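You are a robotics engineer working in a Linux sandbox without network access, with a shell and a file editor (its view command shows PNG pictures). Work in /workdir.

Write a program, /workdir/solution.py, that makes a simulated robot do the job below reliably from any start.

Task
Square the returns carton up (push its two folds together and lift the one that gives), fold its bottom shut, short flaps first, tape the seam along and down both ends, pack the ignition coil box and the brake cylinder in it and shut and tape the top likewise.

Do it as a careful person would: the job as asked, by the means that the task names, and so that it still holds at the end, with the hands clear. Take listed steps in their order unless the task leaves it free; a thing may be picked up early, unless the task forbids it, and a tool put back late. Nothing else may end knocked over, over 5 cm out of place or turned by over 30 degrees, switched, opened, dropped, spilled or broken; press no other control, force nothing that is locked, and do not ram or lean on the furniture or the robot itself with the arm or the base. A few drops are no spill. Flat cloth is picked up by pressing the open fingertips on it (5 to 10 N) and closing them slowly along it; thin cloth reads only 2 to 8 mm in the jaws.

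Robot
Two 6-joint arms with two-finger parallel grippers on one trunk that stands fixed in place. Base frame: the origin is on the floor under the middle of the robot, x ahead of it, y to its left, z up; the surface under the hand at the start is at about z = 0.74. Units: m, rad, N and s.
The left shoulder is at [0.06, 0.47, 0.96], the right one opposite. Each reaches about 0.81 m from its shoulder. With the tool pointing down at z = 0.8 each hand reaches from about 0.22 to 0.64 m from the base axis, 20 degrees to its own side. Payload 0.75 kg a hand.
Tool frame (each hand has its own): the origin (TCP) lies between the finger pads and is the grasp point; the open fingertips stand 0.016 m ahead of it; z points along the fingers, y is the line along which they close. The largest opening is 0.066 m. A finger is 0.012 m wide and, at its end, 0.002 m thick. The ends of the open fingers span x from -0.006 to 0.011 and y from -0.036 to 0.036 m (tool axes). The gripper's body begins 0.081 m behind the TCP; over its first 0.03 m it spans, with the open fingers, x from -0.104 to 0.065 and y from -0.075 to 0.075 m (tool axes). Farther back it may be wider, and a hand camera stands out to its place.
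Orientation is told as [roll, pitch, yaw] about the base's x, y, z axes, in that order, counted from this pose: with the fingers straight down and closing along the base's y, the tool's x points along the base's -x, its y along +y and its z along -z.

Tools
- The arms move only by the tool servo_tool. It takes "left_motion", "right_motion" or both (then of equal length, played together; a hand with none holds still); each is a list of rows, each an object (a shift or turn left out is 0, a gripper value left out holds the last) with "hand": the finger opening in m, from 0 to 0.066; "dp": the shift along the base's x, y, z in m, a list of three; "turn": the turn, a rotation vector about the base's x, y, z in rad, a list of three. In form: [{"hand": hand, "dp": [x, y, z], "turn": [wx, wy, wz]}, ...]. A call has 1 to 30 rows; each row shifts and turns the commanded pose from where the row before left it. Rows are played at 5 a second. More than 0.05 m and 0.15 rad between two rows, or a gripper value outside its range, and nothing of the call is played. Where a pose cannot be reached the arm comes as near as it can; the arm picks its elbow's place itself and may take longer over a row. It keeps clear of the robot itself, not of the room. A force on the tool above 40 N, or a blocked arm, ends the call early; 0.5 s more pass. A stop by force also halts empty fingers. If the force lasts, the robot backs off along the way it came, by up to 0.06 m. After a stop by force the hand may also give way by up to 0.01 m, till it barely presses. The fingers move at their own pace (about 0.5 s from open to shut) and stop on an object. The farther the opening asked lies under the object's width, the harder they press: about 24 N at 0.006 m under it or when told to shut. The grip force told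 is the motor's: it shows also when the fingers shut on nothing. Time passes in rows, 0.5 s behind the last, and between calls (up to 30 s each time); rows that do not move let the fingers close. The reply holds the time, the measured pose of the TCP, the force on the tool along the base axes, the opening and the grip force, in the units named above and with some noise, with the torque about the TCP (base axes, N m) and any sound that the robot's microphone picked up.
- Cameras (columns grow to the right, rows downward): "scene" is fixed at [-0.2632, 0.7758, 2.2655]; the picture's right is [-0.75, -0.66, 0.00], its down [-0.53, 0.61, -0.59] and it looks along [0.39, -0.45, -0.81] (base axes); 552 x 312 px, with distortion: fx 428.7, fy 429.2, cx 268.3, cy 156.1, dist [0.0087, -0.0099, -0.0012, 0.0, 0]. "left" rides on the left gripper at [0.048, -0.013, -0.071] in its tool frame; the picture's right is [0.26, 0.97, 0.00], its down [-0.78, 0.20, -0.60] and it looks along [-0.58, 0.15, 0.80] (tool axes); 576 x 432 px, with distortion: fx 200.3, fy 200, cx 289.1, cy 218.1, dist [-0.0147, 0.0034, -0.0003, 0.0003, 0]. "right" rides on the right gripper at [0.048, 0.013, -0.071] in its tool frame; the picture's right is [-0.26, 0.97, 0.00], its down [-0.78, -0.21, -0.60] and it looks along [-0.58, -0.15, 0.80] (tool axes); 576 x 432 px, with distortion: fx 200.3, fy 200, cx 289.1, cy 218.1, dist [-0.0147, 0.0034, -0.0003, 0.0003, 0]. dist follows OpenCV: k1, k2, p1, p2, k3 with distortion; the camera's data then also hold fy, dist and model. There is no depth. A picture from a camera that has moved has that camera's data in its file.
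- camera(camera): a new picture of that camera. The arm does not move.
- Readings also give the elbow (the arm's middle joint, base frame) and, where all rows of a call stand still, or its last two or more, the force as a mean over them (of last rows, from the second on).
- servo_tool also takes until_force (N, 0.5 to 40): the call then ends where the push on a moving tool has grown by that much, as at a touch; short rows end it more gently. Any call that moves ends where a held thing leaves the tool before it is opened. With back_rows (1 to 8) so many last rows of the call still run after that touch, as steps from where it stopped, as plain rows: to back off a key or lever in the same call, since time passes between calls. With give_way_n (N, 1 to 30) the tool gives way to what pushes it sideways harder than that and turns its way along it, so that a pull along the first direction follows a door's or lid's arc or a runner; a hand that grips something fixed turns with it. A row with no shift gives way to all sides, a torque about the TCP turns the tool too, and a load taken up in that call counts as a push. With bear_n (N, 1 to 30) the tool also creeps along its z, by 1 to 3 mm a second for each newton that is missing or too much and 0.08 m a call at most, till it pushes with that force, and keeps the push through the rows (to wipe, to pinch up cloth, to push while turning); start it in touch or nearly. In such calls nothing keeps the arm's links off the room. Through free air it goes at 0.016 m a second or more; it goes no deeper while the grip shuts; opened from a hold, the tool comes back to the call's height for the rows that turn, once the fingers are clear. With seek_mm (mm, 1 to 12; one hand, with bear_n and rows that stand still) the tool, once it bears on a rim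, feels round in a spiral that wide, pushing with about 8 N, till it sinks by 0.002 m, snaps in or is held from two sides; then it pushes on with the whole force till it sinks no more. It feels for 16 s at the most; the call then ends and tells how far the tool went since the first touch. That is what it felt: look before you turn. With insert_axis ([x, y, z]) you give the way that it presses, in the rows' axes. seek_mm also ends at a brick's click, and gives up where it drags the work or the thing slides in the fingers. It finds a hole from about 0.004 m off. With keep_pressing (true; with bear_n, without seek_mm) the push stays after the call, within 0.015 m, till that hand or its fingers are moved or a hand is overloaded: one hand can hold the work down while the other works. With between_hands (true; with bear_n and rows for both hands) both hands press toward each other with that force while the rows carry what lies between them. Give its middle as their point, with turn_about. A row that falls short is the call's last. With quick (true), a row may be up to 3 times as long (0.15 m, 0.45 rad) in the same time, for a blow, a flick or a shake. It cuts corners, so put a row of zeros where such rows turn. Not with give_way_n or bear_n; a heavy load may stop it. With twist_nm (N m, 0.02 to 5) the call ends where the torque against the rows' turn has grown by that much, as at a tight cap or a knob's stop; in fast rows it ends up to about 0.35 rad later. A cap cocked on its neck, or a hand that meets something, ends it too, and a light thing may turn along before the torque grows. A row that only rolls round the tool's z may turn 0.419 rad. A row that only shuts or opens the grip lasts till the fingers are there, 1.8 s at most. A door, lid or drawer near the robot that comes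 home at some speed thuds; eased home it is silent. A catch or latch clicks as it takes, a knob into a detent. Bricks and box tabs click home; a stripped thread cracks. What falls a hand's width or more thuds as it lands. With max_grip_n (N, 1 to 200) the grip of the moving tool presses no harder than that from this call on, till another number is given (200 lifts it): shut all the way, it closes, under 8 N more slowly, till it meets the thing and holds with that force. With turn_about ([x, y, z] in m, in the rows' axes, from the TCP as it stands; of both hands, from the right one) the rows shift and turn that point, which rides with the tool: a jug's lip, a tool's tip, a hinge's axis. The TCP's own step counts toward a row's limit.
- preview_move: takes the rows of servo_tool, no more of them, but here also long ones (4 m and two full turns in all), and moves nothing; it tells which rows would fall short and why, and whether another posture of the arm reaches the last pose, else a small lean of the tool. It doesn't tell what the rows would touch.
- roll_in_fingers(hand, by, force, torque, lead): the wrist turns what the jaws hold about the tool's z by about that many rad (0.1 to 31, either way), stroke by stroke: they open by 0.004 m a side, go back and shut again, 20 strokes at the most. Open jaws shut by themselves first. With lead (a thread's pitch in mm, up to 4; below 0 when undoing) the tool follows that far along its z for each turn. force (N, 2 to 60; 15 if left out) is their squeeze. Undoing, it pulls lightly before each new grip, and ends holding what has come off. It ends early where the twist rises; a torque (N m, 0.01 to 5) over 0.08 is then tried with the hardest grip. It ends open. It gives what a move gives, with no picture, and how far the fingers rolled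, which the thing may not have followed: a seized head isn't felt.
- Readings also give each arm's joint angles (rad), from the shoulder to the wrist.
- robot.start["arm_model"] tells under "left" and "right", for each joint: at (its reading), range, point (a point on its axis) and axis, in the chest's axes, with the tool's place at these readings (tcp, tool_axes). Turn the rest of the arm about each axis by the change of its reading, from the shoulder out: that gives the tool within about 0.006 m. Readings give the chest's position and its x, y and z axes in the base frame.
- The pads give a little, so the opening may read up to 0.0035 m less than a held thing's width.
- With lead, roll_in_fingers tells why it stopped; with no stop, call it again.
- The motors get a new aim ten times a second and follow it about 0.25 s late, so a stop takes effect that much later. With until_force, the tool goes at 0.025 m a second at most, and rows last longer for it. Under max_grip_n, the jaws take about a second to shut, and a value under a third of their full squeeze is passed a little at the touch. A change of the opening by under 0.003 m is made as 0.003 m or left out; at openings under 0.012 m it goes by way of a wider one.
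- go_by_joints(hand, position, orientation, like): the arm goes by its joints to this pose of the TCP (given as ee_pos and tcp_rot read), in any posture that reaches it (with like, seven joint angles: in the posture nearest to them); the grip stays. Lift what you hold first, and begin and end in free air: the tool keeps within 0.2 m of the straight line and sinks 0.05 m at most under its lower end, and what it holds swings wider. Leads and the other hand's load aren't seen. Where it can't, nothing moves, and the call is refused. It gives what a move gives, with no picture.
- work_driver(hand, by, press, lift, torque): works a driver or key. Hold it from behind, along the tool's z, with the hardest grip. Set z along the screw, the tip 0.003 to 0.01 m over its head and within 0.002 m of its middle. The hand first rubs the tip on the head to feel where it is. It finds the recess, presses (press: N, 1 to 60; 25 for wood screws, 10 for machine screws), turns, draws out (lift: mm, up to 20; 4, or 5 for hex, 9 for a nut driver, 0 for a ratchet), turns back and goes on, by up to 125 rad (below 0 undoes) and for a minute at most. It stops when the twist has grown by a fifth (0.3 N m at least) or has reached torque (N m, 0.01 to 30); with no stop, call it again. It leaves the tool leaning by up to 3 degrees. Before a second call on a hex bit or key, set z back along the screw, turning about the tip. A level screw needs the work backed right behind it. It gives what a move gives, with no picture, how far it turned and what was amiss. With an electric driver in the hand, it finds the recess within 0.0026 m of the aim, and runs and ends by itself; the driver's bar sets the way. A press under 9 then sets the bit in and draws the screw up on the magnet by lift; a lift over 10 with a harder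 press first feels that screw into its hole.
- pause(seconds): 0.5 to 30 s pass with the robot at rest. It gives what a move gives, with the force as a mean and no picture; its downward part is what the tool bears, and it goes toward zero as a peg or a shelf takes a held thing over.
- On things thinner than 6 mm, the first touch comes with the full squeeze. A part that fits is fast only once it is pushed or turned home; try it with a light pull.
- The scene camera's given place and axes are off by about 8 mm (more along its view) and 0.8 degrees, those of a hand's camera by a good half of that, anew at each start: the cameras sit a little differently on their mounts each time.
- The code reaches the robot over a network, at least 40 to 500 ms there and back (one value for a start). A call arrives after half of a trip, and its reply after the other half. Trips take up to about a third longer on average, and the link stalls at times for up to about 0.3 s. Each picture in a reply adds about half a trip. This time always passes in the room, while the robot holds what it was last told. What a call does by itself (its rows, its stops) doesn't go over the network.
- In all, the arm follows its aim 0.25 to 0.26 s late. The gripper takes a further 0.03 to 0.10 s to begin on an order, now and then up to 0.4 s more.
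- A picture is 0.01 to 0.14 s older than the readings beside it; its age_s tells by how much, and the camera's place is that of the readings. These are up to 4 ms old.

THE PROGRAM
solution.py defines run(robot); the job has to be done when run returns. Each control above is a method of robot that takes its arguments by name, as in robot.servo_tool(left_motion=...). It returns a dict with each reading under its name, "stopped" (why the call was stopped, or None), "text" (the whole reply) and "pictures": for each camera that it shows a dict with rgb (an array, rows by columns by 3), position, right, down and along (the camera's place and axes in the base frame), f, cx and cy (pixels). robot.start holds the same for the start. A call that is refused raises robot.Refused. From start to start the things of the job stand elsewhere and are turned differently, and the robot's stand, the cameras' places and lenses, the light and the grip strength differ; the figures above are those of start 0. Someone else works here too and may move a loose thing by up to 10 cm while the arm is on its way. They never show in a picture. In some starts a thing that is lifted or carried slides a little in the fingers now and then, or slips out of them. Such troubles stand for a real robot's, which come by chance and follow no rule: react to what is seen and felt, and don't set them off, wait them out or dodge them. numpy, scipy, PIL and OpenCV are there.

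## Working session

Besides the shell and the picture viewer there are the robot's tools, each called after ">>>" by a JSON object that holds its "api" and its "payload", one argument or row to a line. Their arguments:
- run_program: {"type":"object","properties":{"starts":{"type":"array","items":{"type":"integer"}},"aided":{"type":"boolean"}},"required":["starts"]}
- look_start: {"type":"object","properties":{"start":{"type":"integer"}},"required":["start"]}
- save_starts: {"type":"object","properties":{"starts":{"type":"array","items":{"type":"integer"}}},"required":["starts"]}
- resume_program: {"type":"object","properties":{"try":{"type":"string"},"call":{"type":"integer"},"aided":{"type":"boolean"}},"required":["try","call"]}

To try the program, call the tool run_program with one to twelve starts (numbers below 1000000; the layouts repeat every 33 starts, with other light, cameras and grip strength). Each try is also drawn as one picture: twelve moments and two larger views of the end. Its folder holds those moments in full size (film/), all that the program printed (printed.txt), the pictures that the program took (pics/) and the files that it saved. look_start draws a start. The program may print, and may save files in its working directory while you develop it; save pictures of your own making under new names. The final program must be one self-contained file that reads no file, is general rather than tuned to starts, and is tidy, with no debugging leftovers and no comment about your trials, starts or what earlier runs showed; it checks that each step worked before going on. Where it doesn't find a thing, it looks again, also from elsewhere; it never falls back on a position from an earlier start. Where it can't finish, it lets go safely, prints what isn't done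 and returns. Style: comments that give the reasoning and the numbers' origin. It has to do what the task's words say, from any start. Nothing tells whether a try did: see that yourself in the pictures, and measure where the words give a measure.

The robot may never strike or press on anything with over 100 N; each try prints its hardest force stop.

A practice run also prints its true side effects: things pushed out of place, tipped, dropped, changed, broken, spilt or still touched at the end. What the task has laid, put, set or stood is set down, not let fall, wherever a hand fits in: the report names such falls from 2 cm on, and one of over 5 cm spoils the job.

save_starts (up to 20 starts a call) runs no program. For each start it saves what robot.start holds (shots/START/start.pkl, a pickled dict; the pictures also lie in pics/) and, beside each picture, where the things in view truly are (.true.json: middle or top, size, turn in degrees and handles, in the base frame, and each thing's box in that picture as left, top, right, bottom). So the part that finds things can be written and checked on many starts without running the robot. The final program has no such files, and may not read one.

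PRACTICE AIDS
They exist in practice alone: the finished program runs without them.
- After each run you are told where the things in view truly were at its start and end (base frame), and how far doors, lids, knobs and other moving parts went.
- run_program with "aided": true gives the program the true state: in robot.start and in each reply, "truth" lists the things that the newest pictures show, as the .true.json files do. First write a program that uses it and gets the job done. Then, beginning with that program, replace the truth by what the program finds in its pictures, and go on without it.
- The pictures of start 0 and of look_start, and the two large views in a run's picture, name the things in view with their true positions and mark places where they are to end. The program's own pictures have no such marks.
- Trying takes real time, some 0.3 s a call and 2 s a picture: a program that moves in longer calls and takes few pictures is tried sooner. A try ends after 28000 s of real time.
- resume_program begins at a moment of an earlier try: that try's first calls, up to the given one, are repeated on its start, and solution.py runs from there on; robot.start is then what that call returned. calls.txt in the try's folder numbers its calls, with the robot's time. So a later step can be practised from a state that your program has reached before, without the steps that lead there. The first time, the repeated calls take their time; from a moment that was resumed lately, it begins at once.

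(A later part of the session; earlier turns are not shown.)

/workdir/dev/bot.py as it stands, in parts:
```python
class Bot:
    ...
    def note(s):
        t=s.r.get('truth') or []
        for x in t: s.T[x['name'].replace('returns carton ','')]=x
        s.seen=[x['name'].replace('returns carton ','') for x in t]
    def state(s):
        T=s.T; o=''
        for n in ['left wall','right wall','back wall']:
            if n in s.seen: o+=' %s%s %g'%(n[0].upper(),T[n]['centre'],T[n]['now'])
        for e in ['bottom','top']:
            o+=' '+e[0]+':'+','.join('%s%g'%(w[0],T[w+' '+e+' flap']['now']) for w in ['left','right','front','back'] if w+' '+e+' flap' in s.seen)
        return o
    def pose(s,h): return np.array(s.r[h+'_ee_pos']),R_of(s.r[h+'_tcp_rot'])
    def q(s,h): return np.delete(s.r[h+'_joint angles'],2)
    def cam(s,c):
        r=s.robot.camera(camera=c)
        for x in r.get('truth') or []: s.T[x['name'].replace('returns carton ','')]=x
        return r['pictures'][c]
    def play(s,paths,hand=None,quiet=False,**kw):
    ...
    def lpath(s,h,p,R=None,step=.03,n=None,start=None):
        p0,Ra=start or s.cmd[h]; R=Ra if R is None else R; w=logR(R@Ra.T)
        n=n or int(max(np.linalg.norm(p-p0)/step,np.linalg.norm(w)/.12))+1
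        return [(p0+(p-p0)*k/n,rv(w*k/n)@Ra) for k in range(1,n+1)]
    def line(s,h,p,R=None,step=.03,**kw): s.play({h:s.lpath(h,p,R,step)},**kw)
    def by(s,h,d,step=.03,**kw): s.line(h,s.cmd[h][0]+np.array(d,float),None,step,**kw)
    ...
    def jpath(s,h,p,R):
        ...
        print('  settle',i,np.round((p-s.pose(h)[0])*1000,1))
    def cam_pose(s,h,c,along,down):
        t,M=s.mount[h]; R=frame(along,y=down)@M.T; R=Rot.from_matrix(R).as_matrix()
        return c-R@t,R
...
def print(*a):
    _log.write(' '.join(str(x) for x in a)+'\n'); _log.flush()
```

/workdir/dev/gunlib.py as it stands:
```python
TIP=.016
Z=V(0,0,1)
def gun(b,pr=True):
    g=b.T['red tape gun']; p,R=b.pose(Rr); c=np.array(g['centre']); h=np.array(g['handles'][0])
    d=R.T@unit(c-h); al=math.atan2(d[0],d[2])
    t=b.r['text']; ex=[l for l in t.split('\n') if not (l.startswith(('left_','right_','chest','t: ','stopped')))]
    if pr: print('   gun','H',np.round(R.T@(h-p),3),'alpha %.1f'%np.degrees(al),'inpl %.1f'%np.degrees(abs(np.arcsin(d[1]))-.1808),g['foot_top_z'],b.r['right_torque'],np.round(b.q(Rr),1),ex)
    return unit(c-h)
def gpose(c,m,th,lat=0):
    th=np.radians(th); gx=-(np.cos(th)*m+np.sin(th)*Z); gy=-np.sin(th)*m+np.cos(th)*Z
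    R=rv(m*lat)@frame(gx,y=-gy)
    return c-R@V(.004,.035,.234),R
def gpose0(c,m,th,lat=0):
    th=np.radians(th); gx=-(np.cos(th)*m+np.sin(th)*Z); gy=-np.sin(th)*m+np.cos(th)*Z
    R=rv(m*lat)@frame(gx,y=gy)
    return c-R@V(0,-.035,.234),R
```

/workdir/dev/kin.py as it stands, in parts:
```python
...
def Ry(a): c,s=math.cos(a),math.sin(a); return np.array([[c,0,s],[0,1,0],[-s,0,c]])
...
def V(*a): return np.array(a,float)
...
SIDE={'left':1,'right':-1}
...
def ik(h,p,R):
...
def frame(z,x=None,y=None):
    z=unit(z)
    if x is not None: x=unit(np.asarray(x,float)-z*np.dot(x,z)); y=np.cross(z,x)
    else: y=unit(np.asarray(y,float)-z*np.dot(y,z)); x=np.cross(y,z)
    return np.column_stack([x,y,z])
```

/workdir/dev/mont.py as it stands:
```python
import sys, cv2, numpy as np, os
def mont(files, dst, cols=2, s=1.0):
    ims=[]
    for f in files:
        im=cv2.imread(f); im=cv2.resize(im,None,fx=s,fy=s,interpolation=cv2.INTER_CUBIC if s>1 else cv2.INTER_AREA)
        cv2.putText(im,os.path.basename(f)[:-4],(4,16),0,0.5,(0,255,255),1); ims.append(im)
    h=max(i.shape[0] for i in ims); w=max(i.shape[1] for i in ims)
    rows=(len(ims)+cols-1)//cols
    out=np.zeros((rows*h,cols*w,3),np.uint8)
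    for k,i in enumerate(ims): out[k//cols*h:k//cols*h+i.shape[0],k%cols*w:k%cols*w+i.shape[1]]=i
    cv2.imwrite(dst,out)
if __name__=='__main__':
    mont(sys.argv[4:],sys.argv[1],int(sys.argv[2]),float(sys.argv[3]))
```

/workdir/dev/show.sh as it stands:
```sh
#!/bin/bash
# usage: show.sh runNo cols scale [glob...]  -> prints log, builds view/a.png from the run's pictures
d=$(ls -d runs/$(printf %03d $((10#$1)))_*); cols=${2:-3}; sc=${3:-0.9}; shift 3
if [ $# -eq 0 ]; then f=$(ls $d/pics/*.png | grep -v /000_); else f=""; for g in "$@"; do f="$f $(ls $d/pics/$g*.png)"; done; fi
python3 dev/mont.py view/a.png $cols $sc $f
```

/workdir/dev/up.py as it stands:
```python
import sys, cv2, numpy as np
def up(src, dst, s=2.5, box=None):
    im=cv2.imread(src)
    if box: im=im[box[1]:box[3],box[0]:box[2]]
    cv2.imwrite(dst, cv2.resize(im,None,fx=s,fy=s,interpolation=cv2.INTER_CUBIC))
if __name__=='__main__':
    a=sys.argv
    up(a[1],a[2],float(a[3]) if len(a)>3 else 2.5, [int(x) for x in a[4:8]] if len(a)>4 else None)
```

```bash
cd /workdir && cut -c1-200 runs/019_start0/log.txt ; dev/show.sh 19 4 0.7
```

```text
goj t2 right [-0.4   0.41  1.59  0.    1.15 -0.4 ] [-0.39  0.44  1.59  0.    1.15 -0.39] [ -3.   1. -14.] None 
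t4 r [ 0.469 -0.64   0.875] e[ -3   2 -14] F[10 -4 -1] w0.050
   gun H [-0.006 -0.003  0.105] alpha -91.5 inpl 0.1 [0.74, 0.798] [0.12, 0.15, -0.03] [-0.4  0.4  1.6  0.   1.1 -0.4] ["right joints allow a turn about the tool's z of: [3.316, -2.618]"]
t5 r [ 0.471 -0.641  0.808] e[-1  1 -1] F[ 2 -1  3] w0.050
STOP stopped in row 15 (right hand): the force on the tool changed by as much as was asked; the commanded pose now lies on the row's line, as far along as the tool got
t8 r [ 0.471 -0.641  0.757] e[0 0 0] F[0 2 3] w0.050
t9 r [ 0.468 -0.64   0.77 ] e[-3  1 -9] F[ 2 -1 -5] w0.050
t10 r [ 0.468 -0.64   0.771] e[-3  1 -9] F[ 4 -2  0] w0.022
t11 r [ 0.468 -0.64   0.771] e[-3  1 -9] F[ 5 -1 -1] w0.022
   gun H [-0.004 -0.003  0.002] alpha -91.0 inpl 0.5 [0.74, 0.798] [-0.12, 0.07, 0.0] [-0.4  0.6  1.7 -0.   0.9 -0.4] ["right joints allow a turn about the tool's z of: [3.316, -2.618]"]
t17 r [ 0.505 -0.644  1.097] e[ 4 -3 -2] F[-14   5 -13] w0.022
   gun H [-0.008 -0.002  0.019] alpha -14.4 inpl 1.2 [0.831, 1.145] [-0.12, -0.02, 0.02] [-0.4  0.5  0.7 -0.   1.9 -0.4] ["right joints allow a turn about the tool's z of: [3.316, -2.618]"]
t20 r [ 0.405 -0.352  1.075] e[ 5 -2 -5] F[10  3 -1] w0.022
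t22 r [ 0.404 -0.351  1.076] e[ 4 -1 -5] F[ 7  3 -1] w0.022
   gun H [-0.005  0.002  0.02 ] alpha 5.9 inpl 2.5 [0.813, 1.126] [-0.08, 0.34, -0.01] [ 0.4 -0.2  1.8 -0.2  1.2  0.4] ["right joints allow a turn about the tool's z of: [2.443, -3.491]"]
t23 r [ 0.402 -0.352  1.079] e[ 2 -2 -1] F[-7 -3 -9] w0.022
   gun H [-0.004  0.003  0.021] alpha 5.4 inpl 2.4 [0.809, 1.122] [-0.11, -0.22, -0.02] [ 0.3  0.   1.5 -0.   1.6  0.3] ["right joints allow a turn about the tool's z of: [2.618, -3.316]"]
t28 l [0.361 0.023 0.852] e[1 3 2] F[ 1 -1  4] w0.050
t29 l [0.359 0.023 0.789] e[-1  3 -1] F[-1  4  3] w0.050
STOP stopped in row 9 (left hand): the force on the tool changed by as much as was asked; the commanded pose now lies on the row's line, as far along as the tool got
t31 l [0.358 0.024 0.763] e[0 0 0] F[-1 -1  2] w0.050
t32 l [0.358 0.023 0.763] e[ 1 -1  6] F[-3  3  5] w0.050
t34 r [ 0.362 -0.232  1.012] e[ 2 -5 -8] F[ 9  4 -2] w0.022
   gun H [-0.007  0.005  0.018] alpha 5.4 inpl 2.2 [0.759, 1.092] [-0.47, 0.03, 0.03] [ 0.4 -0.   1.9  0.5  1.2  0.3] ["right joints allow a turn about the tool's z of: [2.618, -3.316]"]
t35 r [ 0.36  -0.33   0.947] e[ 0 -5 -1] F[ 2  0 -1] w0.022
   gun H [-0.011  0.001  0.018] alpha 3.4 inpl -0.2 [0.766, 1.039] [-0.7, -0.07, -0.08] [-0.1  0.1  2.2  1.1  1.3 -0.7] ["right joints allow a turn about the tool's z of: [3.665, -2.269]"]
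-0.05251533014955776
STOP stopped in row 18 (right hand): the force on the tool changed by as much as was asked; the commanded pose now lies on the row's line, as far along as the tool got
t39 r [ 0.363 -0.326  0.891] e[0 0 0] F[ 1  0 -3] w0.023
   gun H [-0.013  0.001  0.017] alpha 3.5 inpl 7.9 [0.749, 0.981] [0.53, -0.08, -0.11] [-0.1  0.2  2.3  1.2  1.2 -0.9] ["right joints allow a turn about the tool's z of: [3.84, -2.094]"]
-0.0421029306501702
t40 r [ 0.363 -0.326  0.891] e[0 0 5] F[-1  0  3] w0.023
t45 r [ 0.362 -0.349  0.891] e[-1  2  5] F[-5  3  4] w0.023
   gun H [-0.013  0.     0.016] alpha 3.5 inpl 7.9 [0.75, 0.98] [0.76, -0.1, -0.23] [-0.2  0.2  2.3  1.1  1.2 -0.9] ["right joints allow a turn about the tool's z of: [4.014, -2.094]"]
t46 r [ 0.362 -0.372  0.891] e[-1  4  5] F[-5  2  4] w0.023
   gun H [-0.013 -0.     0.016] alpha 3.5 inpl 8.3 [0.75, 0.98] [0.86, -0.13, -0.2] [-0.2  0.3  2.3  1.1  1.3 -0.9] ["right joints allow a turn about the tool's z of: [4.014, -2.094]"]
t48 r [ 0.362 -0.397  0.892] e[-1  4  6] F[-5  3  4] w0.023
   gun H [-0.012 -0.     0.016] alpha 3.5 inpl 7.6 [0.75, 0.98] [0.81, -0.08, -0.15] [-0.3  0.3  2.2  1.   1.3 -1. ] ["right joints allow a turn about the tool's z of: [4.014, -2.094]"]
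t50 r [ 0.362 -0.422  0.892] e[-1  4  5] F[-6  3  4] w0.023
   gun H [-0.012 -0.001  0.016] alpha 3.6 inpl 7.9 [0.75, 0.98] [0.99, -0.06, -0.19] [-0.4  0.3  2.2  1.   1.4 -1. ] ["right joints allow a turn about the tool's z of: [4.014, -1.92]"]
t52 r [ 0.362 -0.448  0.892] e[-1  3  6] F[-6  4  4] w0.023
   gun H [-0.011 -0.001  0.015] alpha 3.5 inpl 7.3 [0.75, 0.98] [0.83, -0.08, -0.16] [-0.5  0.3  2.2  0.9  1.4 -1. ] ["right joints allow a turn about the tool's z of: [4.014, -1.92]"]
t54 r [ 0.361 -0.45   0.897] e[-2  1 -4] F[-1  0 -6] w0.023
   gun H [-0.011 -0.001  0.015] alpha 3.0 inpl 6.3 [0.749, 0.986] [-0.1, -0.11, -0.11] [-0.5  0.3  2.1  0.9  1.4 -1. ] ["right joints allow a turn about the tool's z of: [4.014, -2.094]"]
t55 r [ 0.36  -0.45   0.912] e[-3  1 -4] F[ 0  0 -7] w0.022
   gun H [-0.012 -0.001  0.017] alpha 2.8 inpl 1.9 [0.749, 1.002] [-0.1, -0.09, -0.18] [-0.5  0.3  2.1  0.9  1.5 -0.9] ["right joints allow a turn about the tool's z of: [3.84, -2.094]"]
t56 r [ 0.36  -0.451  0.925] e[-3  0 -6] F[ 0  1 -9] w0.022
   gun H [-0.012 -0.002  0.017] alpha 3.2 inpl -0.9 [0.748, 1.015] [-0.65, -0.1, -0.16] [-0.5  0.2  2.1  0.9  1.5 -0.9] ["right joints allow a turn about the tool's z of: [3.84, -2.094]"]
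```

View /workdir/view/a.png

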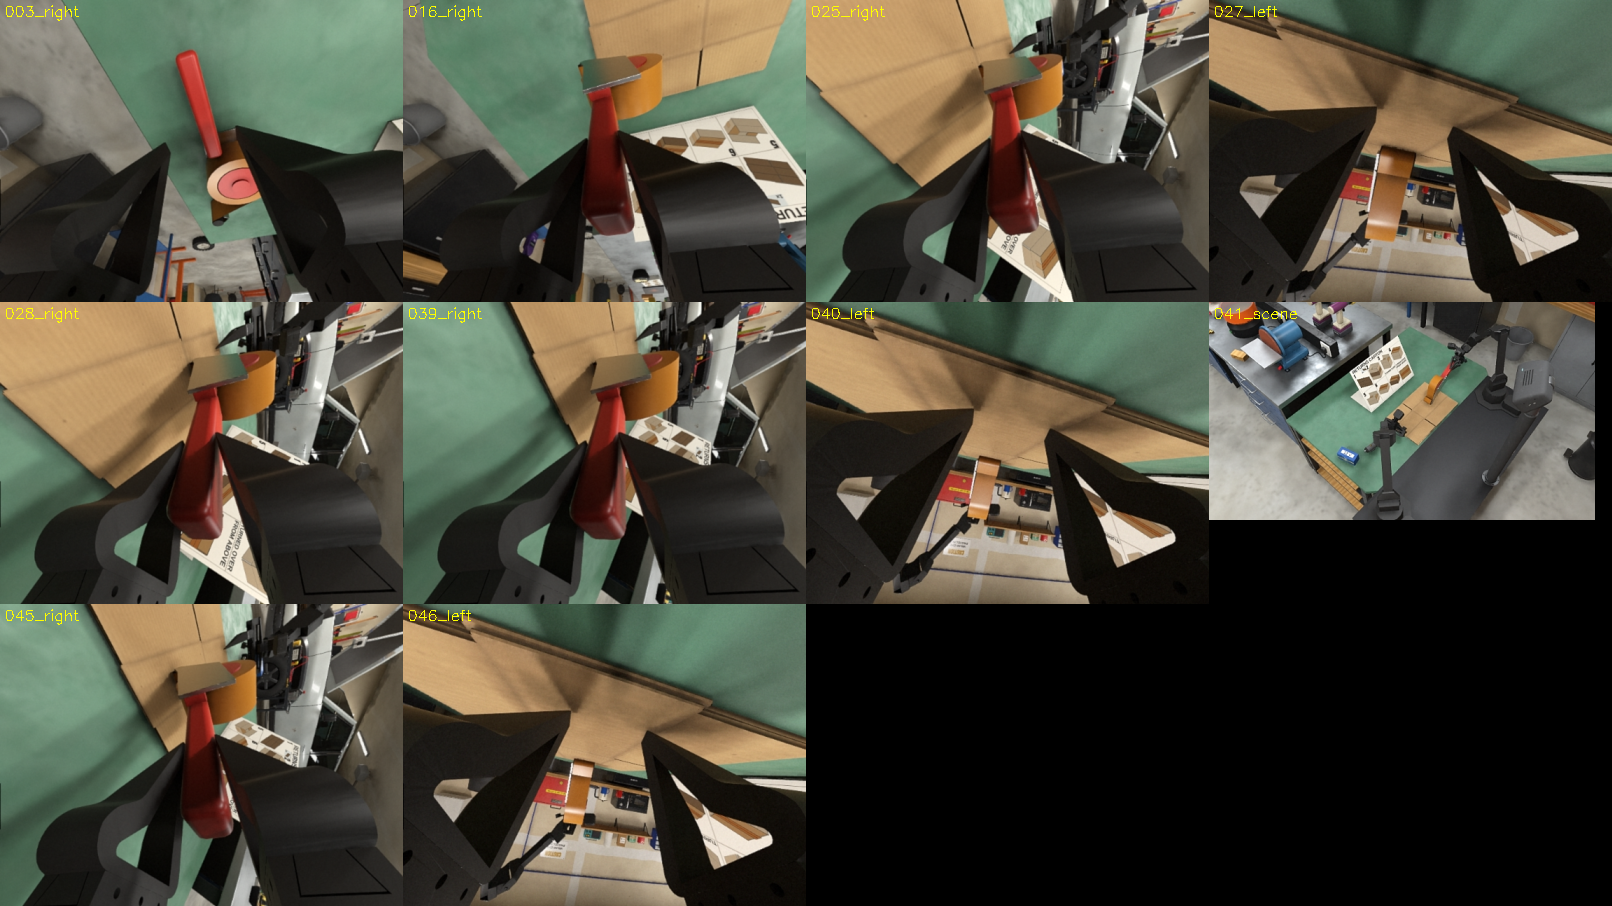

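```bash
cd /workdir && python3 dev/up.py runs/019_start0/pics/027_left.png view/m0.png 6 200 180 330 360; python3 dev/up.py runs/019_start0/pics/046_left.png view/m1.png 6 200 180 330 360;python3 dev/up.py runs/019_start0/pics/041_scene.png view/m2.png 6 250 60 380 240; python3 dev/mont.py view/a.png 3 0.7 view/m0.png view/m1.png view/m2.png; cat runs/019_start0/calls.txt | tail -18 | tr '\n' ';'
```

```text
21 39.4 s servo_tool;22 39.4 s camera;23 39.6 s camera;24 40.4 s servo_tool;25 43.0 s pause;26 44.7 s servo_tool;27 46.5 s servo_tool;28 48.3 s servo_tool;29 50.1 s servo_tool;30 51.8 s servo_tool;31 51.9 s camera;32 52.0 s camera;33 52.1 s camera;34 53.6 s servo_tool;35 55.0 s servo_tool;36 56.3 s servo_tool;37 56.4 s camera;38 56.5 s camera;
```

View /workdir/view/a.png

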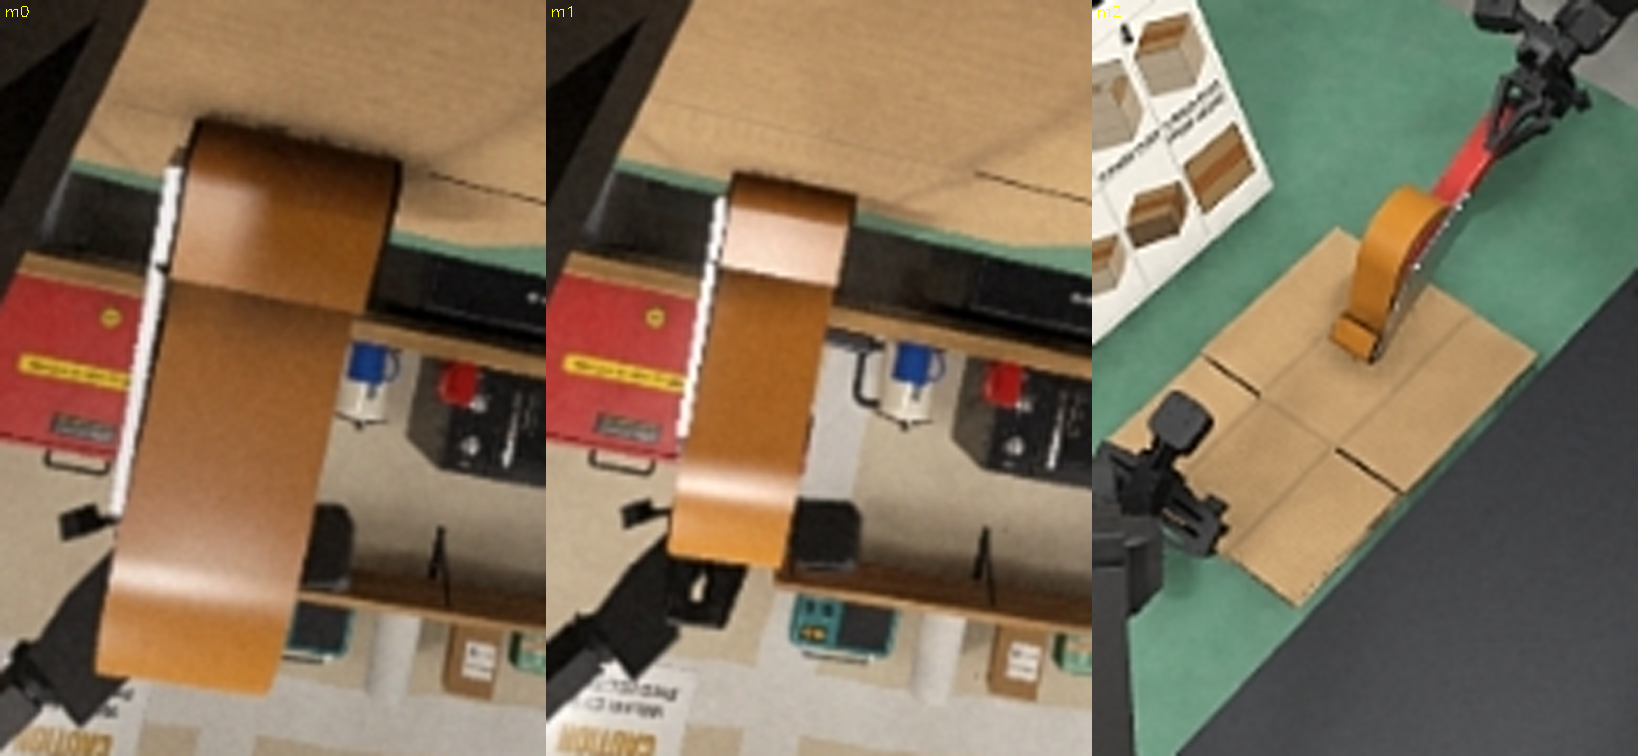

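```bash
cd /workdir && sed -i "s/'left_','right_','chest','t: ','stopped'/'left','right','chest','t: ','stopped'/" dev/gunlib.py && cat > dev/t12.py <<'E'
def run(robot):
    b=Bot(robot); b.verbose=False; b.cam(Rr)
    b.by(Rr,(0,0,.06)); b.by(L,(0,0,.03)); b.line(L,V(.48,.03,.79)); b.by(L,(0,0,-.06),step=.004,until_force=7); b.by(L,(0,0,-.006))
    m=V(-1,0,0); s=np.cross(Z,m)
    b.line(Rr,*gpose0(V(.36,-.2,.85),V(0,-1,0),80)); 
    b.line(Rr,*gpose0(V(.36,-.1,.82),m,80)); c=V(.37,-.04,.81); b.line(Rr,*gpose0(c,m,80))
    d=gun(b); print(d@s); b.line(Rr,*gpose0(c,m,80,-np.arcsin(d@s))); d=gun(b); print(d@s)
    b.by(Rr,(0,0,-.08),step=.004,until_force=12); d=gun(b); print(d@s); b.cam(L); b.cam(Rr)
    b.by(Rr,(0,0,-.01)); robot.pause(seconds=2)
    for i in range(4):
        b.by(Rr,m*.025,step=.005); gun(b)
    b.cam(Rr); b.cam(L); b.cam('scene')
    for i in range(3):
        b.by(Rr,(0,0,.015),step=.005); gun(b)
    b.cam(Rr); b.cam(L)
E
cat dev/kin.py dev/bot.py dev/gunlib.py dev/t12.py > solution.py
```

```text
(no output)
```

>>> {"api": "resume_program", "payload": {
  "try": "019_start0",
  "call": 38,
  "aided": true
}}

```text
start 0: the program ran to its end; ended at 88 s after 27 calls; force stops 0; side effects: returns left top is still touched; returns gun is still touched; picture: runs/020_start0/film.png
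truly, at the start (base frame, m): returns carton middle [0.352, -0.065, 0.742], turned -90.0 degrees; ignition coil box middle [0.461, 0.373, 0.767], turned -166.0 degrees; returns carton inside top [0.307, -0.065, 0.828], turned -90.0 degrees; brake cylinder middle [0.409, 0.245, 0.763], turned 80.0 degrees; returns carton left wall middle [0.352, -0.03, 0.749], turned to 2.0 degrees (shut 90.0, open 0.0); returns carton left bottom flap middle [0.262, -0.03, 0.749], turned to 0.0 degrees (shut 90.0, open 0.0); returns carton front bottom flap middle [0.258, -0.065, 0.742], turned to 0.0 degrees (shut 90.0, open 0.0); returns carton left top flap middle [0.442, -0.03, 0.749], turned to 0.0 degrees (shut 90.0, open 0.0); returns carton front top flap middle [0.446, -0.065, 0.742], turned to 0.0 degrees (shut 90.0, open 0.0); returns carton back wall middle [0.352, -0.235, 0.752], turned to 178.0 degrees (shut 90.0, open 0.0); returns carton back bottom flap middle [0.258, -0.235, 0.752], turned to 0.0 degrees (shut 90.0, open 0.0); returns carton back top flap middle [0.446, -0.235, 0.752], turned to 0.0 degrees (shut 90.0, open 0.0); carton leaflet middle [0.682, -0.15, 0.873], turned -90.0 degrees
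truly, at the end (base frame, m): returns carton middle [0.354, -0.068, 0.742], turned -91.0 degrees; ignition coil box middle [0.461, 0.373, 0.767], turned -166.0 degrees; brake cylinder middle [0.409, 0.245, 0.763], turned 80.0 degrees; returns carton left top flap middle [0.445, -0.035, 0.748], turned to 0.3 degrees (shut 90.0, open 0.0); returns carton front top flap middle [0.448, -0.07, 0.742], turned to 0.0 degrees (shut 90.0, open 0.0); red tape gun middle [0.293, -0.033, 0.951], turned 2.0 degrees; returns carton left wall middle [0.355, -0.033, 0.749], turned to 2.0 degrees (shut 90.0, open 0.0); returns carton left bottom flap middle [0.265, -0.032, 0.748], turned to 0.3 degrees (shut 90.0, open 0.0); returns carton front bottom flap middle [0.26, -0.067, 0.742], turned to -0.0 degrees (shut 90.0, open 0.0); carton leaflet middle [0.682, -0.15, 0.873], turned -90.0 degrees; returns carton back top flap middle [0.446, -0.24, 0.752], turned to 0.0 degrees (shut 90.0, open 0.0); returns carton back wall middle [0.352, -0.238, 0.752], turned to 178.0 degrees (shut 90.0, open 0.0); returns carton back bottom flap middle [0.258, -0.237, 0.752], turned to 0.0 degrees (shut 90.0, open 0.0)
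truly, parts that move: returns carton left wall turns from 90 (shut) to 0 (open) degrees: 2 at the start, 2 to 2 on the way, 2 at the end; returns carton left bottom flap turns from 90 (shut) to 0 (open) degrees: 0 at the start, 0 to 0.4 on the way, 0.3 at the end; returns carton front bottom flap turns from 90 (shut) to 0 (open) degrees: 0 at the start, 0 to 0 on the way, -0 at the end; returns carton left top flap turns from 90 (shut) to 0 (open) degrees: 0 at the start, 0 to 0.3 on the way, 0.3 at the end; returns carton front top flap turns from 90 (shut) to 0 (open) degrees: 0 at the start, 0 to 0 on the way, 0 at the end; returns carton back wall turns from 90 (shut) to 0 (open) degrees: 178 at the start, 178 to 178 on the way, 178 at the end; returns carton back bottom flap turns from 90 (shut) to 0 (open) degrees: 0 at the start, 0 to 0 on the way, 0 at the end; returns carton back top flap turns from 90 (shut) to 0 (open) degrees: 0 at the start, 0 to 0 on the way, 0 at the end
```

```bash
cd /workdir && cut -c1-200 runs/020_start0/log.txt ; dev/show.sh 20 3 0.9
```

```text
t58 r [ 0.363 -0.452  0.983] e[ 2 -1 -2] F[ 0 -1 -9] w0.022
t59 l [0.359 0.023 0.783] e[  1   0 -10] F[ 5 -5 -6] w0.050
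t60 l [0.48  0.032 0.79 ] e[0 2 0] F[-8  5  3] w0.050
STOP stopped in row 11 (left hand): the force on the tool changed by as much as was asked; the commanded pose now lies on the row's line, as far along as the tool got
t63 l [0.481 0.03  0.76 ] e[0 0 0] F[2 0 1] w0.050
t64 l [0.481 0.03  0.76 ] e[0 0 6] F[0 1 4] w0.050
t66 r [ 0.363 -0.208  1.082] e[ 3 -2 -4] F[-7 -5 -7] w0.022
t70 r [ 0.357 -0.103  1.049] e[ 3 -3 -8] F[-5 -8 -7] w0.022
t71 r [ 0.366 -0.043  1.038] e[ 2 -3 -9] F[ -8 -12 -10] w0.022
   gun H [-0.004 -0.004  0.02 ] alpha 7.7 inpl -4.5 [0.766, 1.085] [0.13, 0.12, 0.06] [ 1.   0.6  0.7 -0.1  1.7  2.5] []
-0.10594028769395486
t72 r [ 0.366 -0.026  1.037] e[  2 -12  -8] F[ -6 -10  -7] w0.022
   gun H [-0.003 -0.001  0.01 ] alpha 9.4 inpl -3.2 [0.776, 1.096] [0.18, 0.08, 0.04] [ 1.   0.8  0.3 -0.2  2.   2.5] []
-0.07397163957729493
STOP stopped in row 4 (right hand): the force on the tool changed by as much as was asked; the commanded pose now lies on the row's line, as far along as the tool got
t74 r [ 0.367 -0.026  1.021] e[0 0 0] F[5 9 1] w0.022
   gun H [-0.004 -0.004  0.02 ] alpha 6.8 inpl -5.0 [0.751, 1.065] [-0.16, 0.2, -0.05] [ 1.   0.8  0.5 -0.2  1.9  2.5] []
-0.020923203700742653
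t74 r [ 0.367 -0.026  1.019] e[0 0 8] F[ 7 12 12] w0.022
t79 r [ 0.347 -0.028  1.019] e[ 4 -2  8] F[ 8 13 10] w0.022
   gun H [-0.004 -0.004  0.019] alpha 5.8 inpl -1.7 [0.749, 1.07] [-0.06, 0.07, -0.01] [ 1.1  0.7  0.7 -0.2  1.7  2.6] []
t81 r [ 0.322 -0.027  1.019] e[ 4 -1  8] F[ 8 13 10] w0.022
   gun H [-0.004 -0.005  0.019] alpha 5.2 inpl -1.7 [0.749, 1.07] [-0.2, 0.06, 0.03] [ 1.1  0.6  0.8 -0.2  1.7  2.6] []
t82 r [ 0.297 -0.027  1.019] e[ 5 -2  8] F[ 6 12  9] w0.022
   gun H [-0.004 -0.004  0.019] alpha 5.4 inpl -1.8 [0.749, 1.07] [-0.16, 0.02, 0.03] [ 1.2  0.5  0.9 -0.2  1.7  2.7] []
t84 r [ 0.271 -0.027  1.018] e[ 4 -2  8] F[ 6 12  9] w0.022
   gun H [-0.004 -0.004  0.018] alpha 5.5 inpl -2.0 [0.749, 1.07] [-0.21, 0.04, 0.02] [ 1.2  0.5  1.  -0.2  1.7  2.7] []
t86 r [ 0.267 -0.029  1.03 ] e[ 0 -3  4] F[ -5 -12  -9] w0.022
   gun H [-0.003 -0.005  0.018] alpha 5.3 inpl -2.1 [0.761, 1.08] [0.15, -0.01, 0.02] [ 1.2  0.5  1.  -0.2  1.7  2.7] []
t87 r [ 0.266 -0.028  1.045] e[-1 -3  4] F[ -4 -14  -9] w0.022
   gun H [-0.004 -0.004  0.018] alpha 5.2 inpl -2.0 [0.776, 1.096] [0.15, 0.05, 0.01] [ 1.2  0.5  0.9 -0.2  1.8  2.7] []
t88 r [ 0.266 -0.028  1.06 ] e[-1 -2  5] F[ -5 -14 -10] w0.022
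   gun H [-0.005 -0.004  0.019] alpha 5.7 inpl -1.9 [0.791, 1.111] [0.21, 0.1, 0.04] [ 1.2  0.5  0.8 -0.2  1.8  2.7] []
```

View /workdir/view/a.png

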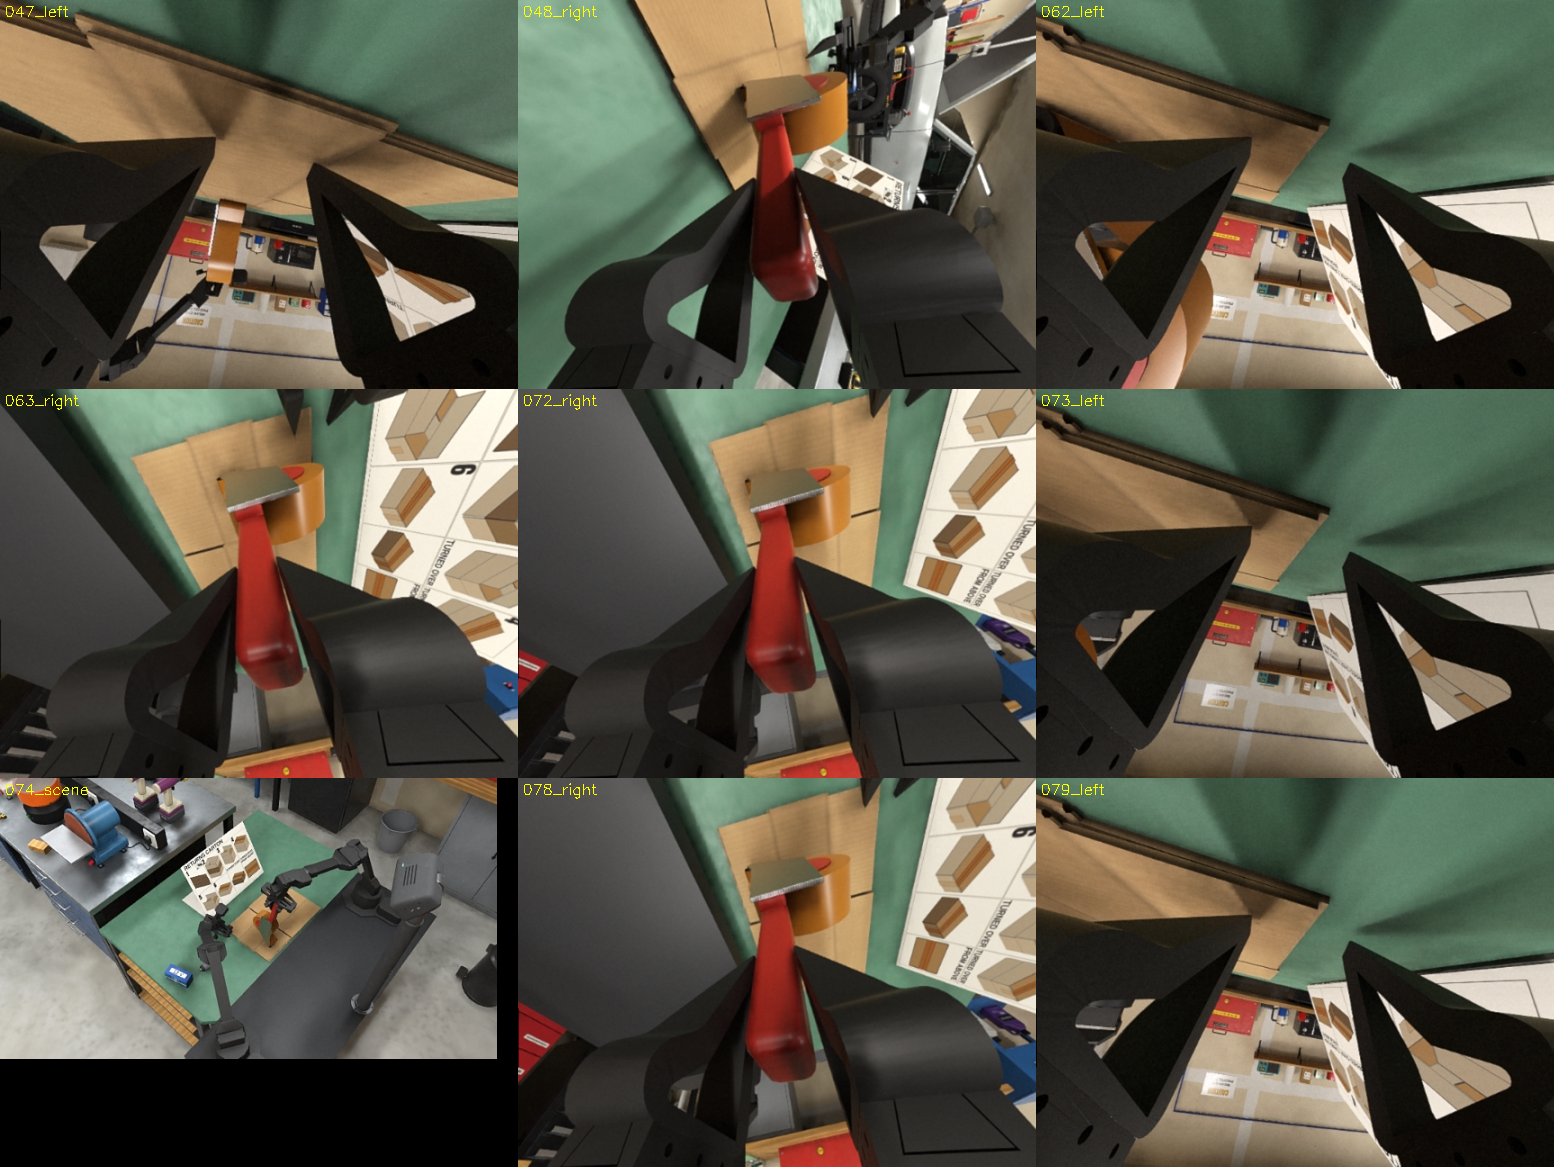

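```bash
cd /workdir
python3 - <<'E'
s=open('/workdir/dev/bot.py').read()
s=s.replace("    def cam_pose(s","""    def carry(s,mid,rows,n=6,**kw):
        rw=[{'dp':[float(x) for x in d],'turn':[float(x) for x in w]} for d,w in rows]
        s.r=s.robot.servo_tool(left_motion=rw,right_motion=rw,bear_n=n,between_hands=True,turn_about=[float(x) for x in mid-s.pose(Rr)[0]],**kw); s.note()
        o='carry t%.0f %s'%(s.r['t'],s.r['stopped'])
        for h in SIDE:
            s.cmd[h]=s.pose(h); o+=' %s %s F%s'%(h[0],np.round(s.cmd[h][0],3),np.round(s.r[h+'_contact_force']).astype(int))
        print(o,s.extra(),s.box())
    def extra(s): return [l for l in s.r['text'].split('\\n') if not l.startswith(('left','right','chest','t: '))]
    def box(s):
        c=s.T.get('returns carton'); return '%s yaw %g tilt %g'%(c['centre'],c['yaw'],c['tilt'])+s.state() if c else ''
    def mid(s): return (s.pose(L)[0]+s.pose(Rr)[0])/2
    def both(s,pl,pr,step=.03,**kw):
        n=max(len(s.lpath(L,*pl,step=step)),len(s.lpath(Rr,*pr,step=step)))
        s.play({L:s.lpath(L,*pl,n=n),Rr:s.lpath(Rr,*pr,n=n)},**kw)
    def cam_pose(s""")
s=s.replace("""            if n in s.seen: o+=' %s%s %g'%(n[0].upper(),T[n]['centre'],T[n]['now'])""","""            if n in s.seen and n=='left wall': o+=' %s%s %g'%(n[0].upper(),T[n]['centre'],T[n]['now'])""")
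open('/workdir/dev/bot.py','w').write(s)
E
tail -3 runs/011_start0/calls.txt; tail -3 runs/011_start0/log.txt
cat > dev/t13.py <<'E'
TIP=.016
def side(h,e,t):
    sg=SIDE[h]; e=np.radians(e)
    return Ry(np.radians(t))@frame(V(0,-sg*np.cos(e),-np.sin(e)),x=V(0,0,-1))
def run(robot):
    b=Bot(robot); b.cam('scene'); c=V(.359,-.058,.825)
    def at(h,gap,t=-45,dz=0): R=side(h,30,t); return c+V(0,SIDE[h]*(.12+gap),dz)-R[:,2]*TIP,R
    b.play({h:b.jpath(h,*at(h,.06,dz=.12)) for h in SIDE},hand={L:.066,Rr:.066})
    b.both(at(L,.02),at(Rr,.02)); b.both(at(L,.004),at(Rr,.004),step=.005); print(b.box())
    for h in SIDE: print(b.q(h)); b.cam(h)
    O=V(0,0,0)
    b.carry(b.mid(),[(O,O)]*8)
    b.carry(b.mid(),[(V(0,0,.012),O)]*8); b.cam('scene')
    b.carry(b.mid(),[(O,V(0,np.pi/2/20,0))]*20); b.cam('scene')
    for h in SIDE: print(b.q(h)); b.cam(h)
    for i in range(3): b.carry(b.mid(),[(V(0,0,-.004),O)]*3)
    b.cam('scene')
E
cat dev/kin.py dev/bot.py dev/t13.py > solution.py
python3 - <<'E'
exec(open('/workdir/dev/kin.py').read()); exec(open('/workdir/dev/t13.py').read())
for h in SIDE:
  for t,z in ((-45,.825),(0,.92),(45,.92),(45,.875)):
    R=side(h,30,t); print(h,t,[q.round(2) for q in ik(h,V(.359,-.058+SIDE[h]*.135,z),R)])
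E
```

```text
60 82.2 s pause
61 107.8 s pause
62 107.9 s camera
t77 r [ 0.361 -0.194  0.972] e[-2  0 -7] F[-1  1 -5] w0.030 L[0.358, 0.061, 0.829] 88.3 R[0.359, -0.183, 0.829] 88.3 B[0.359, -0.063, 0.915] 91.7 b:l0,r-0,f0,b0 t:l0,r-0,f0,b0
 L[0.358, 0.061, 0.829] 88.2 R[0.359, -0.183, 0.829] 88.2 B[0.359, -0.063, 0.915] 91.8 b:l0,r-0,f0,b0 t:l0,r-0,f0,b0
 L[0.358, 0.061, 0.829] 88.2 R[0.359, -0.183, 0.829] 88.2 B[0.359, -0.063, 0.915] 91.8 b:l0,r-0,f0,b0 t:l0,r-0,f0,b0
left -45 [array([0.77, 0.58, 2.21, 2.64, 0.9 , 2.46]), array([ 0.77,  0.58,  2.21, -0.51, -0.9 , -0.68])]
left 0 [array([ 0.63,  0.33,  2.  ,  1.55,  0.77, -2.14]), array([ 0.63,  0.33,  2.  , -1.59, -0.77,  1.  ])]
left 45 [array([ 0.54,  0.53,  1.75,  1.38,  1.23, -1.37]), array([ 0.54,  0.53,  1.75, -1.76, -1.23,  1.77])]
left 45 [array([ 0.54,  0.64,  1.76,  1.42,  1.21, -1.48]), array([ 0.54,  0.64,  1.76, -1.72, -1.21,  1.66])]
right -45 [array([0.43, 0.52, 2.45, 2.33, 1.09, 2.42]), array([ 0.43,  0.52,  2.45, -0.81, -1.09, -0.73])]
right 0 [array([ 0.33,  0.19,  2.22,  1.42,  0.97, -2.27]), array([ 0.33,  0.19,  2.22, -1.72, -0.97,  0.87])]
right 45 [array([ 0.27,  0.43,  1.96,  1.24,  1.39, -1.52]), array([ 0.27,  0.43,  1.96, -1.9 , -1.39,  1.62])]
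right 45 [array([ 0.27,  0.54,  1.96,  1.26,  1.35, -1.63]), array([ 0.27,  0.54,  1.96, -1.88, -1.35,  1.51])]
```

```bash
cd /workdir && sed -i 's/x=V(0,0,-1))/x=V(0,0,1))/' dev/t13.py && cat dev/kin.py dev/bot.py dev/t13.py > solution.py
```

```text
(no output)
```

>>> {"api": "resume_program", "payload": {
  "try": "011_start0",
  "call": 62,
  "aided": true
}}

```text
start 0: the program ran to its end; ended at 127 s after 17 calls; force stops 1, the hardest at 40 N; side effects: returns left top is still touched; returns back top is still touched; picture: runs/021_start0/film.png
truly, at the start (base frame, m): returns carton middle [0.352, -0.065, 0.742], turned -90.0 degrees; ignition coil box middle [0.461, 0.373, 0.767], turned -166.0 degrees; returns carton inside top [0.307, -0.065, 0.828], turned -90.0 degrees; brake cylinder middle [0.409, 0.245, 0.763], turned 80.0 degrees; returns carton left wall middle [0.352, -0.03, 0.749], turned to 2.0 degrees (shut 90.0, open 0.0); returns carton left bottom flap middle [0.262, -0.03, 0.749], turned to 0.0 degrees (shut 90.0, open 0.0); returns carton front bottom flap middle [0.258, -0.065, 0.742], turned to 0.0 degrees (shut 90.0, open 0.0); returns carton left top flap middle [0.442, -0.03, 0.749], turned to 0.0 degrees (shut 90.0, open 0.0); returns carton front top flap middle [0.446, -0.065, 0.742], turned to 0.0 degrees (shut 90.0, open 0.0); returns carton back wall middle [0.352, -0.235, 0.752], turned to 178.0 degrees (shut 90.0, open 0.0); returns carton back bottom flap middle [0.258, -0.235, 0.752], turned to 0.0 degrees (shut 90.0, open 0.0); returns carton back top flap middle [0.446, -0.235, 0.752], turned to 0.0 degrees (shut 90.0, open 0.0); carton leaflet middle [0.682, -0.15, 0.873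], turned -90.0 degrees
truly, at the end (base frame, m): returns carton middle [0.341, -0.144, 0.746], turned -86.0 degrees; ignition coil box middle [0.461, 0.373, 0.767], turned -166.0 degrees; brake cylinder middle [0.409, 0.245, 0.763], turned 80.0 degrees; returns carton back wall middle [0.352, -0.112, 0.916], turned to 79.5 degrees (shut 90.0, open 0.0); returns carton back top flap middle [0.445, -0.106, 0.904], turned to 6.6 degrees (shut 90.0, open 0.0); returns carton left wall middle [0.339, -0.006, 0.831], turned to 100.5 degrees (shut 90.0, open 0.0); returns carton left top flap middle [0.428, 0.0, 0.824], turned to -0.3 degrees (shut 90.0, open 0.0); returns carton back bottom flap middle [0.259, -0.118, 0.923], turned to 0.3 degrees (shut 90.0, open 0.0); returns carton left bottom flap middle [0.249, -0.012, 0.837], turned to -0.0 degrees (shut 90.0, open 0.0); returns carton right bottom flap middle [0.265, -0.255, 0.838], turned to -0.0 degrees (shut 90.0, open 0.0); returns carton front bottom flap middle [0.248, -0.15, 0.753], turned to 0.2 degrees (shut 90.0, open 0.0); carton leaflet middle [0.682, -0.15, 0.873], turned -90.0 degrees
truly, parts that move: returns carton left wall turns from 90 (shut) to 0 (open) degrees: 2 at the start, 2 to 135 on the way, 100.5 at the end; returns carton left bottom flap turns from 90 (shut) to 0 (open) degrees: 0 at the start, 0 to 0 on the way, -0 at the end; returns carton front bottom flap turns from 90 (shut) to 0 (open) degrees: 0 at the start, 0 to 0.2 on the way, 0.2 at the end; returns carton left top flap turns from 90 (shut) to 0 (open) degrees: 0 at the start, -0.3 to 0.1 on the way, -0.3 at the end; returns carton front top flap turns from 90 (shut) to 0 (open) degrees: 0 at the start, 0 to 0 on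 the way, 0 at the end; returns carton back wall turns from 90 (shut) to 0 (open) degrees: 178 at the start, 45 to 178 on the way, 79.5 at the end; returns carton back bottom flap turns from 90 (shut) to 0 (open) degrees: 0 at the start, 0 to 0.3 on the way, 0.3 at the end; returns carton back top flap turns from 90 (shut) to 0 (open) degrees: 0 at the start, 0 to 12.5 on the way, 6.6 at the end
```

```bash
cd /workdir && cut -c1-330 runs/021_start0/log.txt ; dev/show.sh 21 3 0.9
```

```text
t111 l [0.356 0.136 0.955] e[3 0 5] F[2 0 2] w0.066 r [ 0.354 -0.251  0.952] e[1 1 1] F[ 6  2 -3] w0.066 L[0.358, 0.061, 0.829] 88.2 b:l0,r-0,f0,b0 t:l0,f0,b0
t112 l [0.352 0.101 0.831] e[-2  5  0] F[-3  3  4] w0.066 r [ 0.35  -0.213  0.834] e[-4 -1  4] F[-2 -2  4] w0.066 L[0.358, 0.061, 0.829] 88.2 b:l0,r-0,f0,b0 t:l0,f0,b0
t114 l [0.353 0.084 0.832] e[0 4 1] F[-3  4  3] w0.066 r [ 0.352 -0.198  0.835] e[-1 -2  4] F[-4 -3  3] w0.066 L[0.358, 0.062, 0.829] 88.2 b:l0,r-0,f0,b0 t:l0,f0,b0
[0.359, -0.058, 0.742] yaw -90 tilt 0 L[0.358, 0.062, 0.829] 88.2 b:l0,r-0,f0,b0 t:l0,f0,b0
[ 0.764  0.55   2.25   2.634  0.904 -0.684]
[ 0.433  0.456  2.501  2.347  1.063 -0.723]
carry t116 None l [0.359 0.079 0.829] F[-4 10  3] r [ 0.359 -0.195  0.833] F[ -4 -10   4] [] [0.359, -0.058, 0.742] yaw -90 tilt 0 L[0.359, 0.065, 0.829] 87.8 b:l0,r-0,f0,b0 t:l0,r-0,b0
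carry t118 None l [0.369 0.081 0.909] F[ 0 11 -7] r [ 0.362 -0.193  0.918] F[  0 -10  -7] [] [0.359, -0.058, 0.742] yaw -90 tilt 0 L[0.36, 0.067, 0.829] 90 b:l0,r-0,f0,b0 t:l0,r-0,b0
carry t123 None l [0.367 0.027 0.929] F[-7 12  6] r [ 0.374 -0.14   0.943] F[-2 -4 16] [] [0.359, -0.058, 0.742] yaw -90 tilt 0 L[0.334, -0.005, 0.828] 101.2 b:l-0,r-0,f0.2,b0.3 t:l0.1,r-0,b10.2
[0.627 0.588 1.602 1.396 1.147 1.895]
[0.389 0.429 1.841 1.307 1.309 1.674]
carry t124 None l [0.374 0.026 0.927] F[-8 14 13] r [ 0.38  -0.14   0.941] F[ 2 -5 23] [] [0.341, -0.144, 0.745] yaw -86 tilt 4 L[0.338, -0.005, 0.83] 100.9 b:l-0,r-0,f0.2,b0.3 t:l-0.2,b12.3
carry t126 None l [0.376 0.027 0.926] F[-10  19  20] r [ 0.383 -0.141  0.94 ] F[ -5 -10  34] [] [0.341, -0.144, 0.745] yaw -86 tilt 4 L[0.338, -0.006, 0.83] 100.9 b:l-0,r-0,f0.2,b0.3 t:l-0.2,b12.5
carry t127 stopped in row 3 (right hand): the force on the tool passed its limit at 40 N (the readings are from after the stop); the commanded pose is now the measured one l [0.376 0.027 0.927] F[-3  4  4] r [ 0.383 -0.14   0.942] F[-2 -2  5] ['stops so far: 1, the hardest at 40 N', 'stopped in row 3 (right hand): the force on t
```

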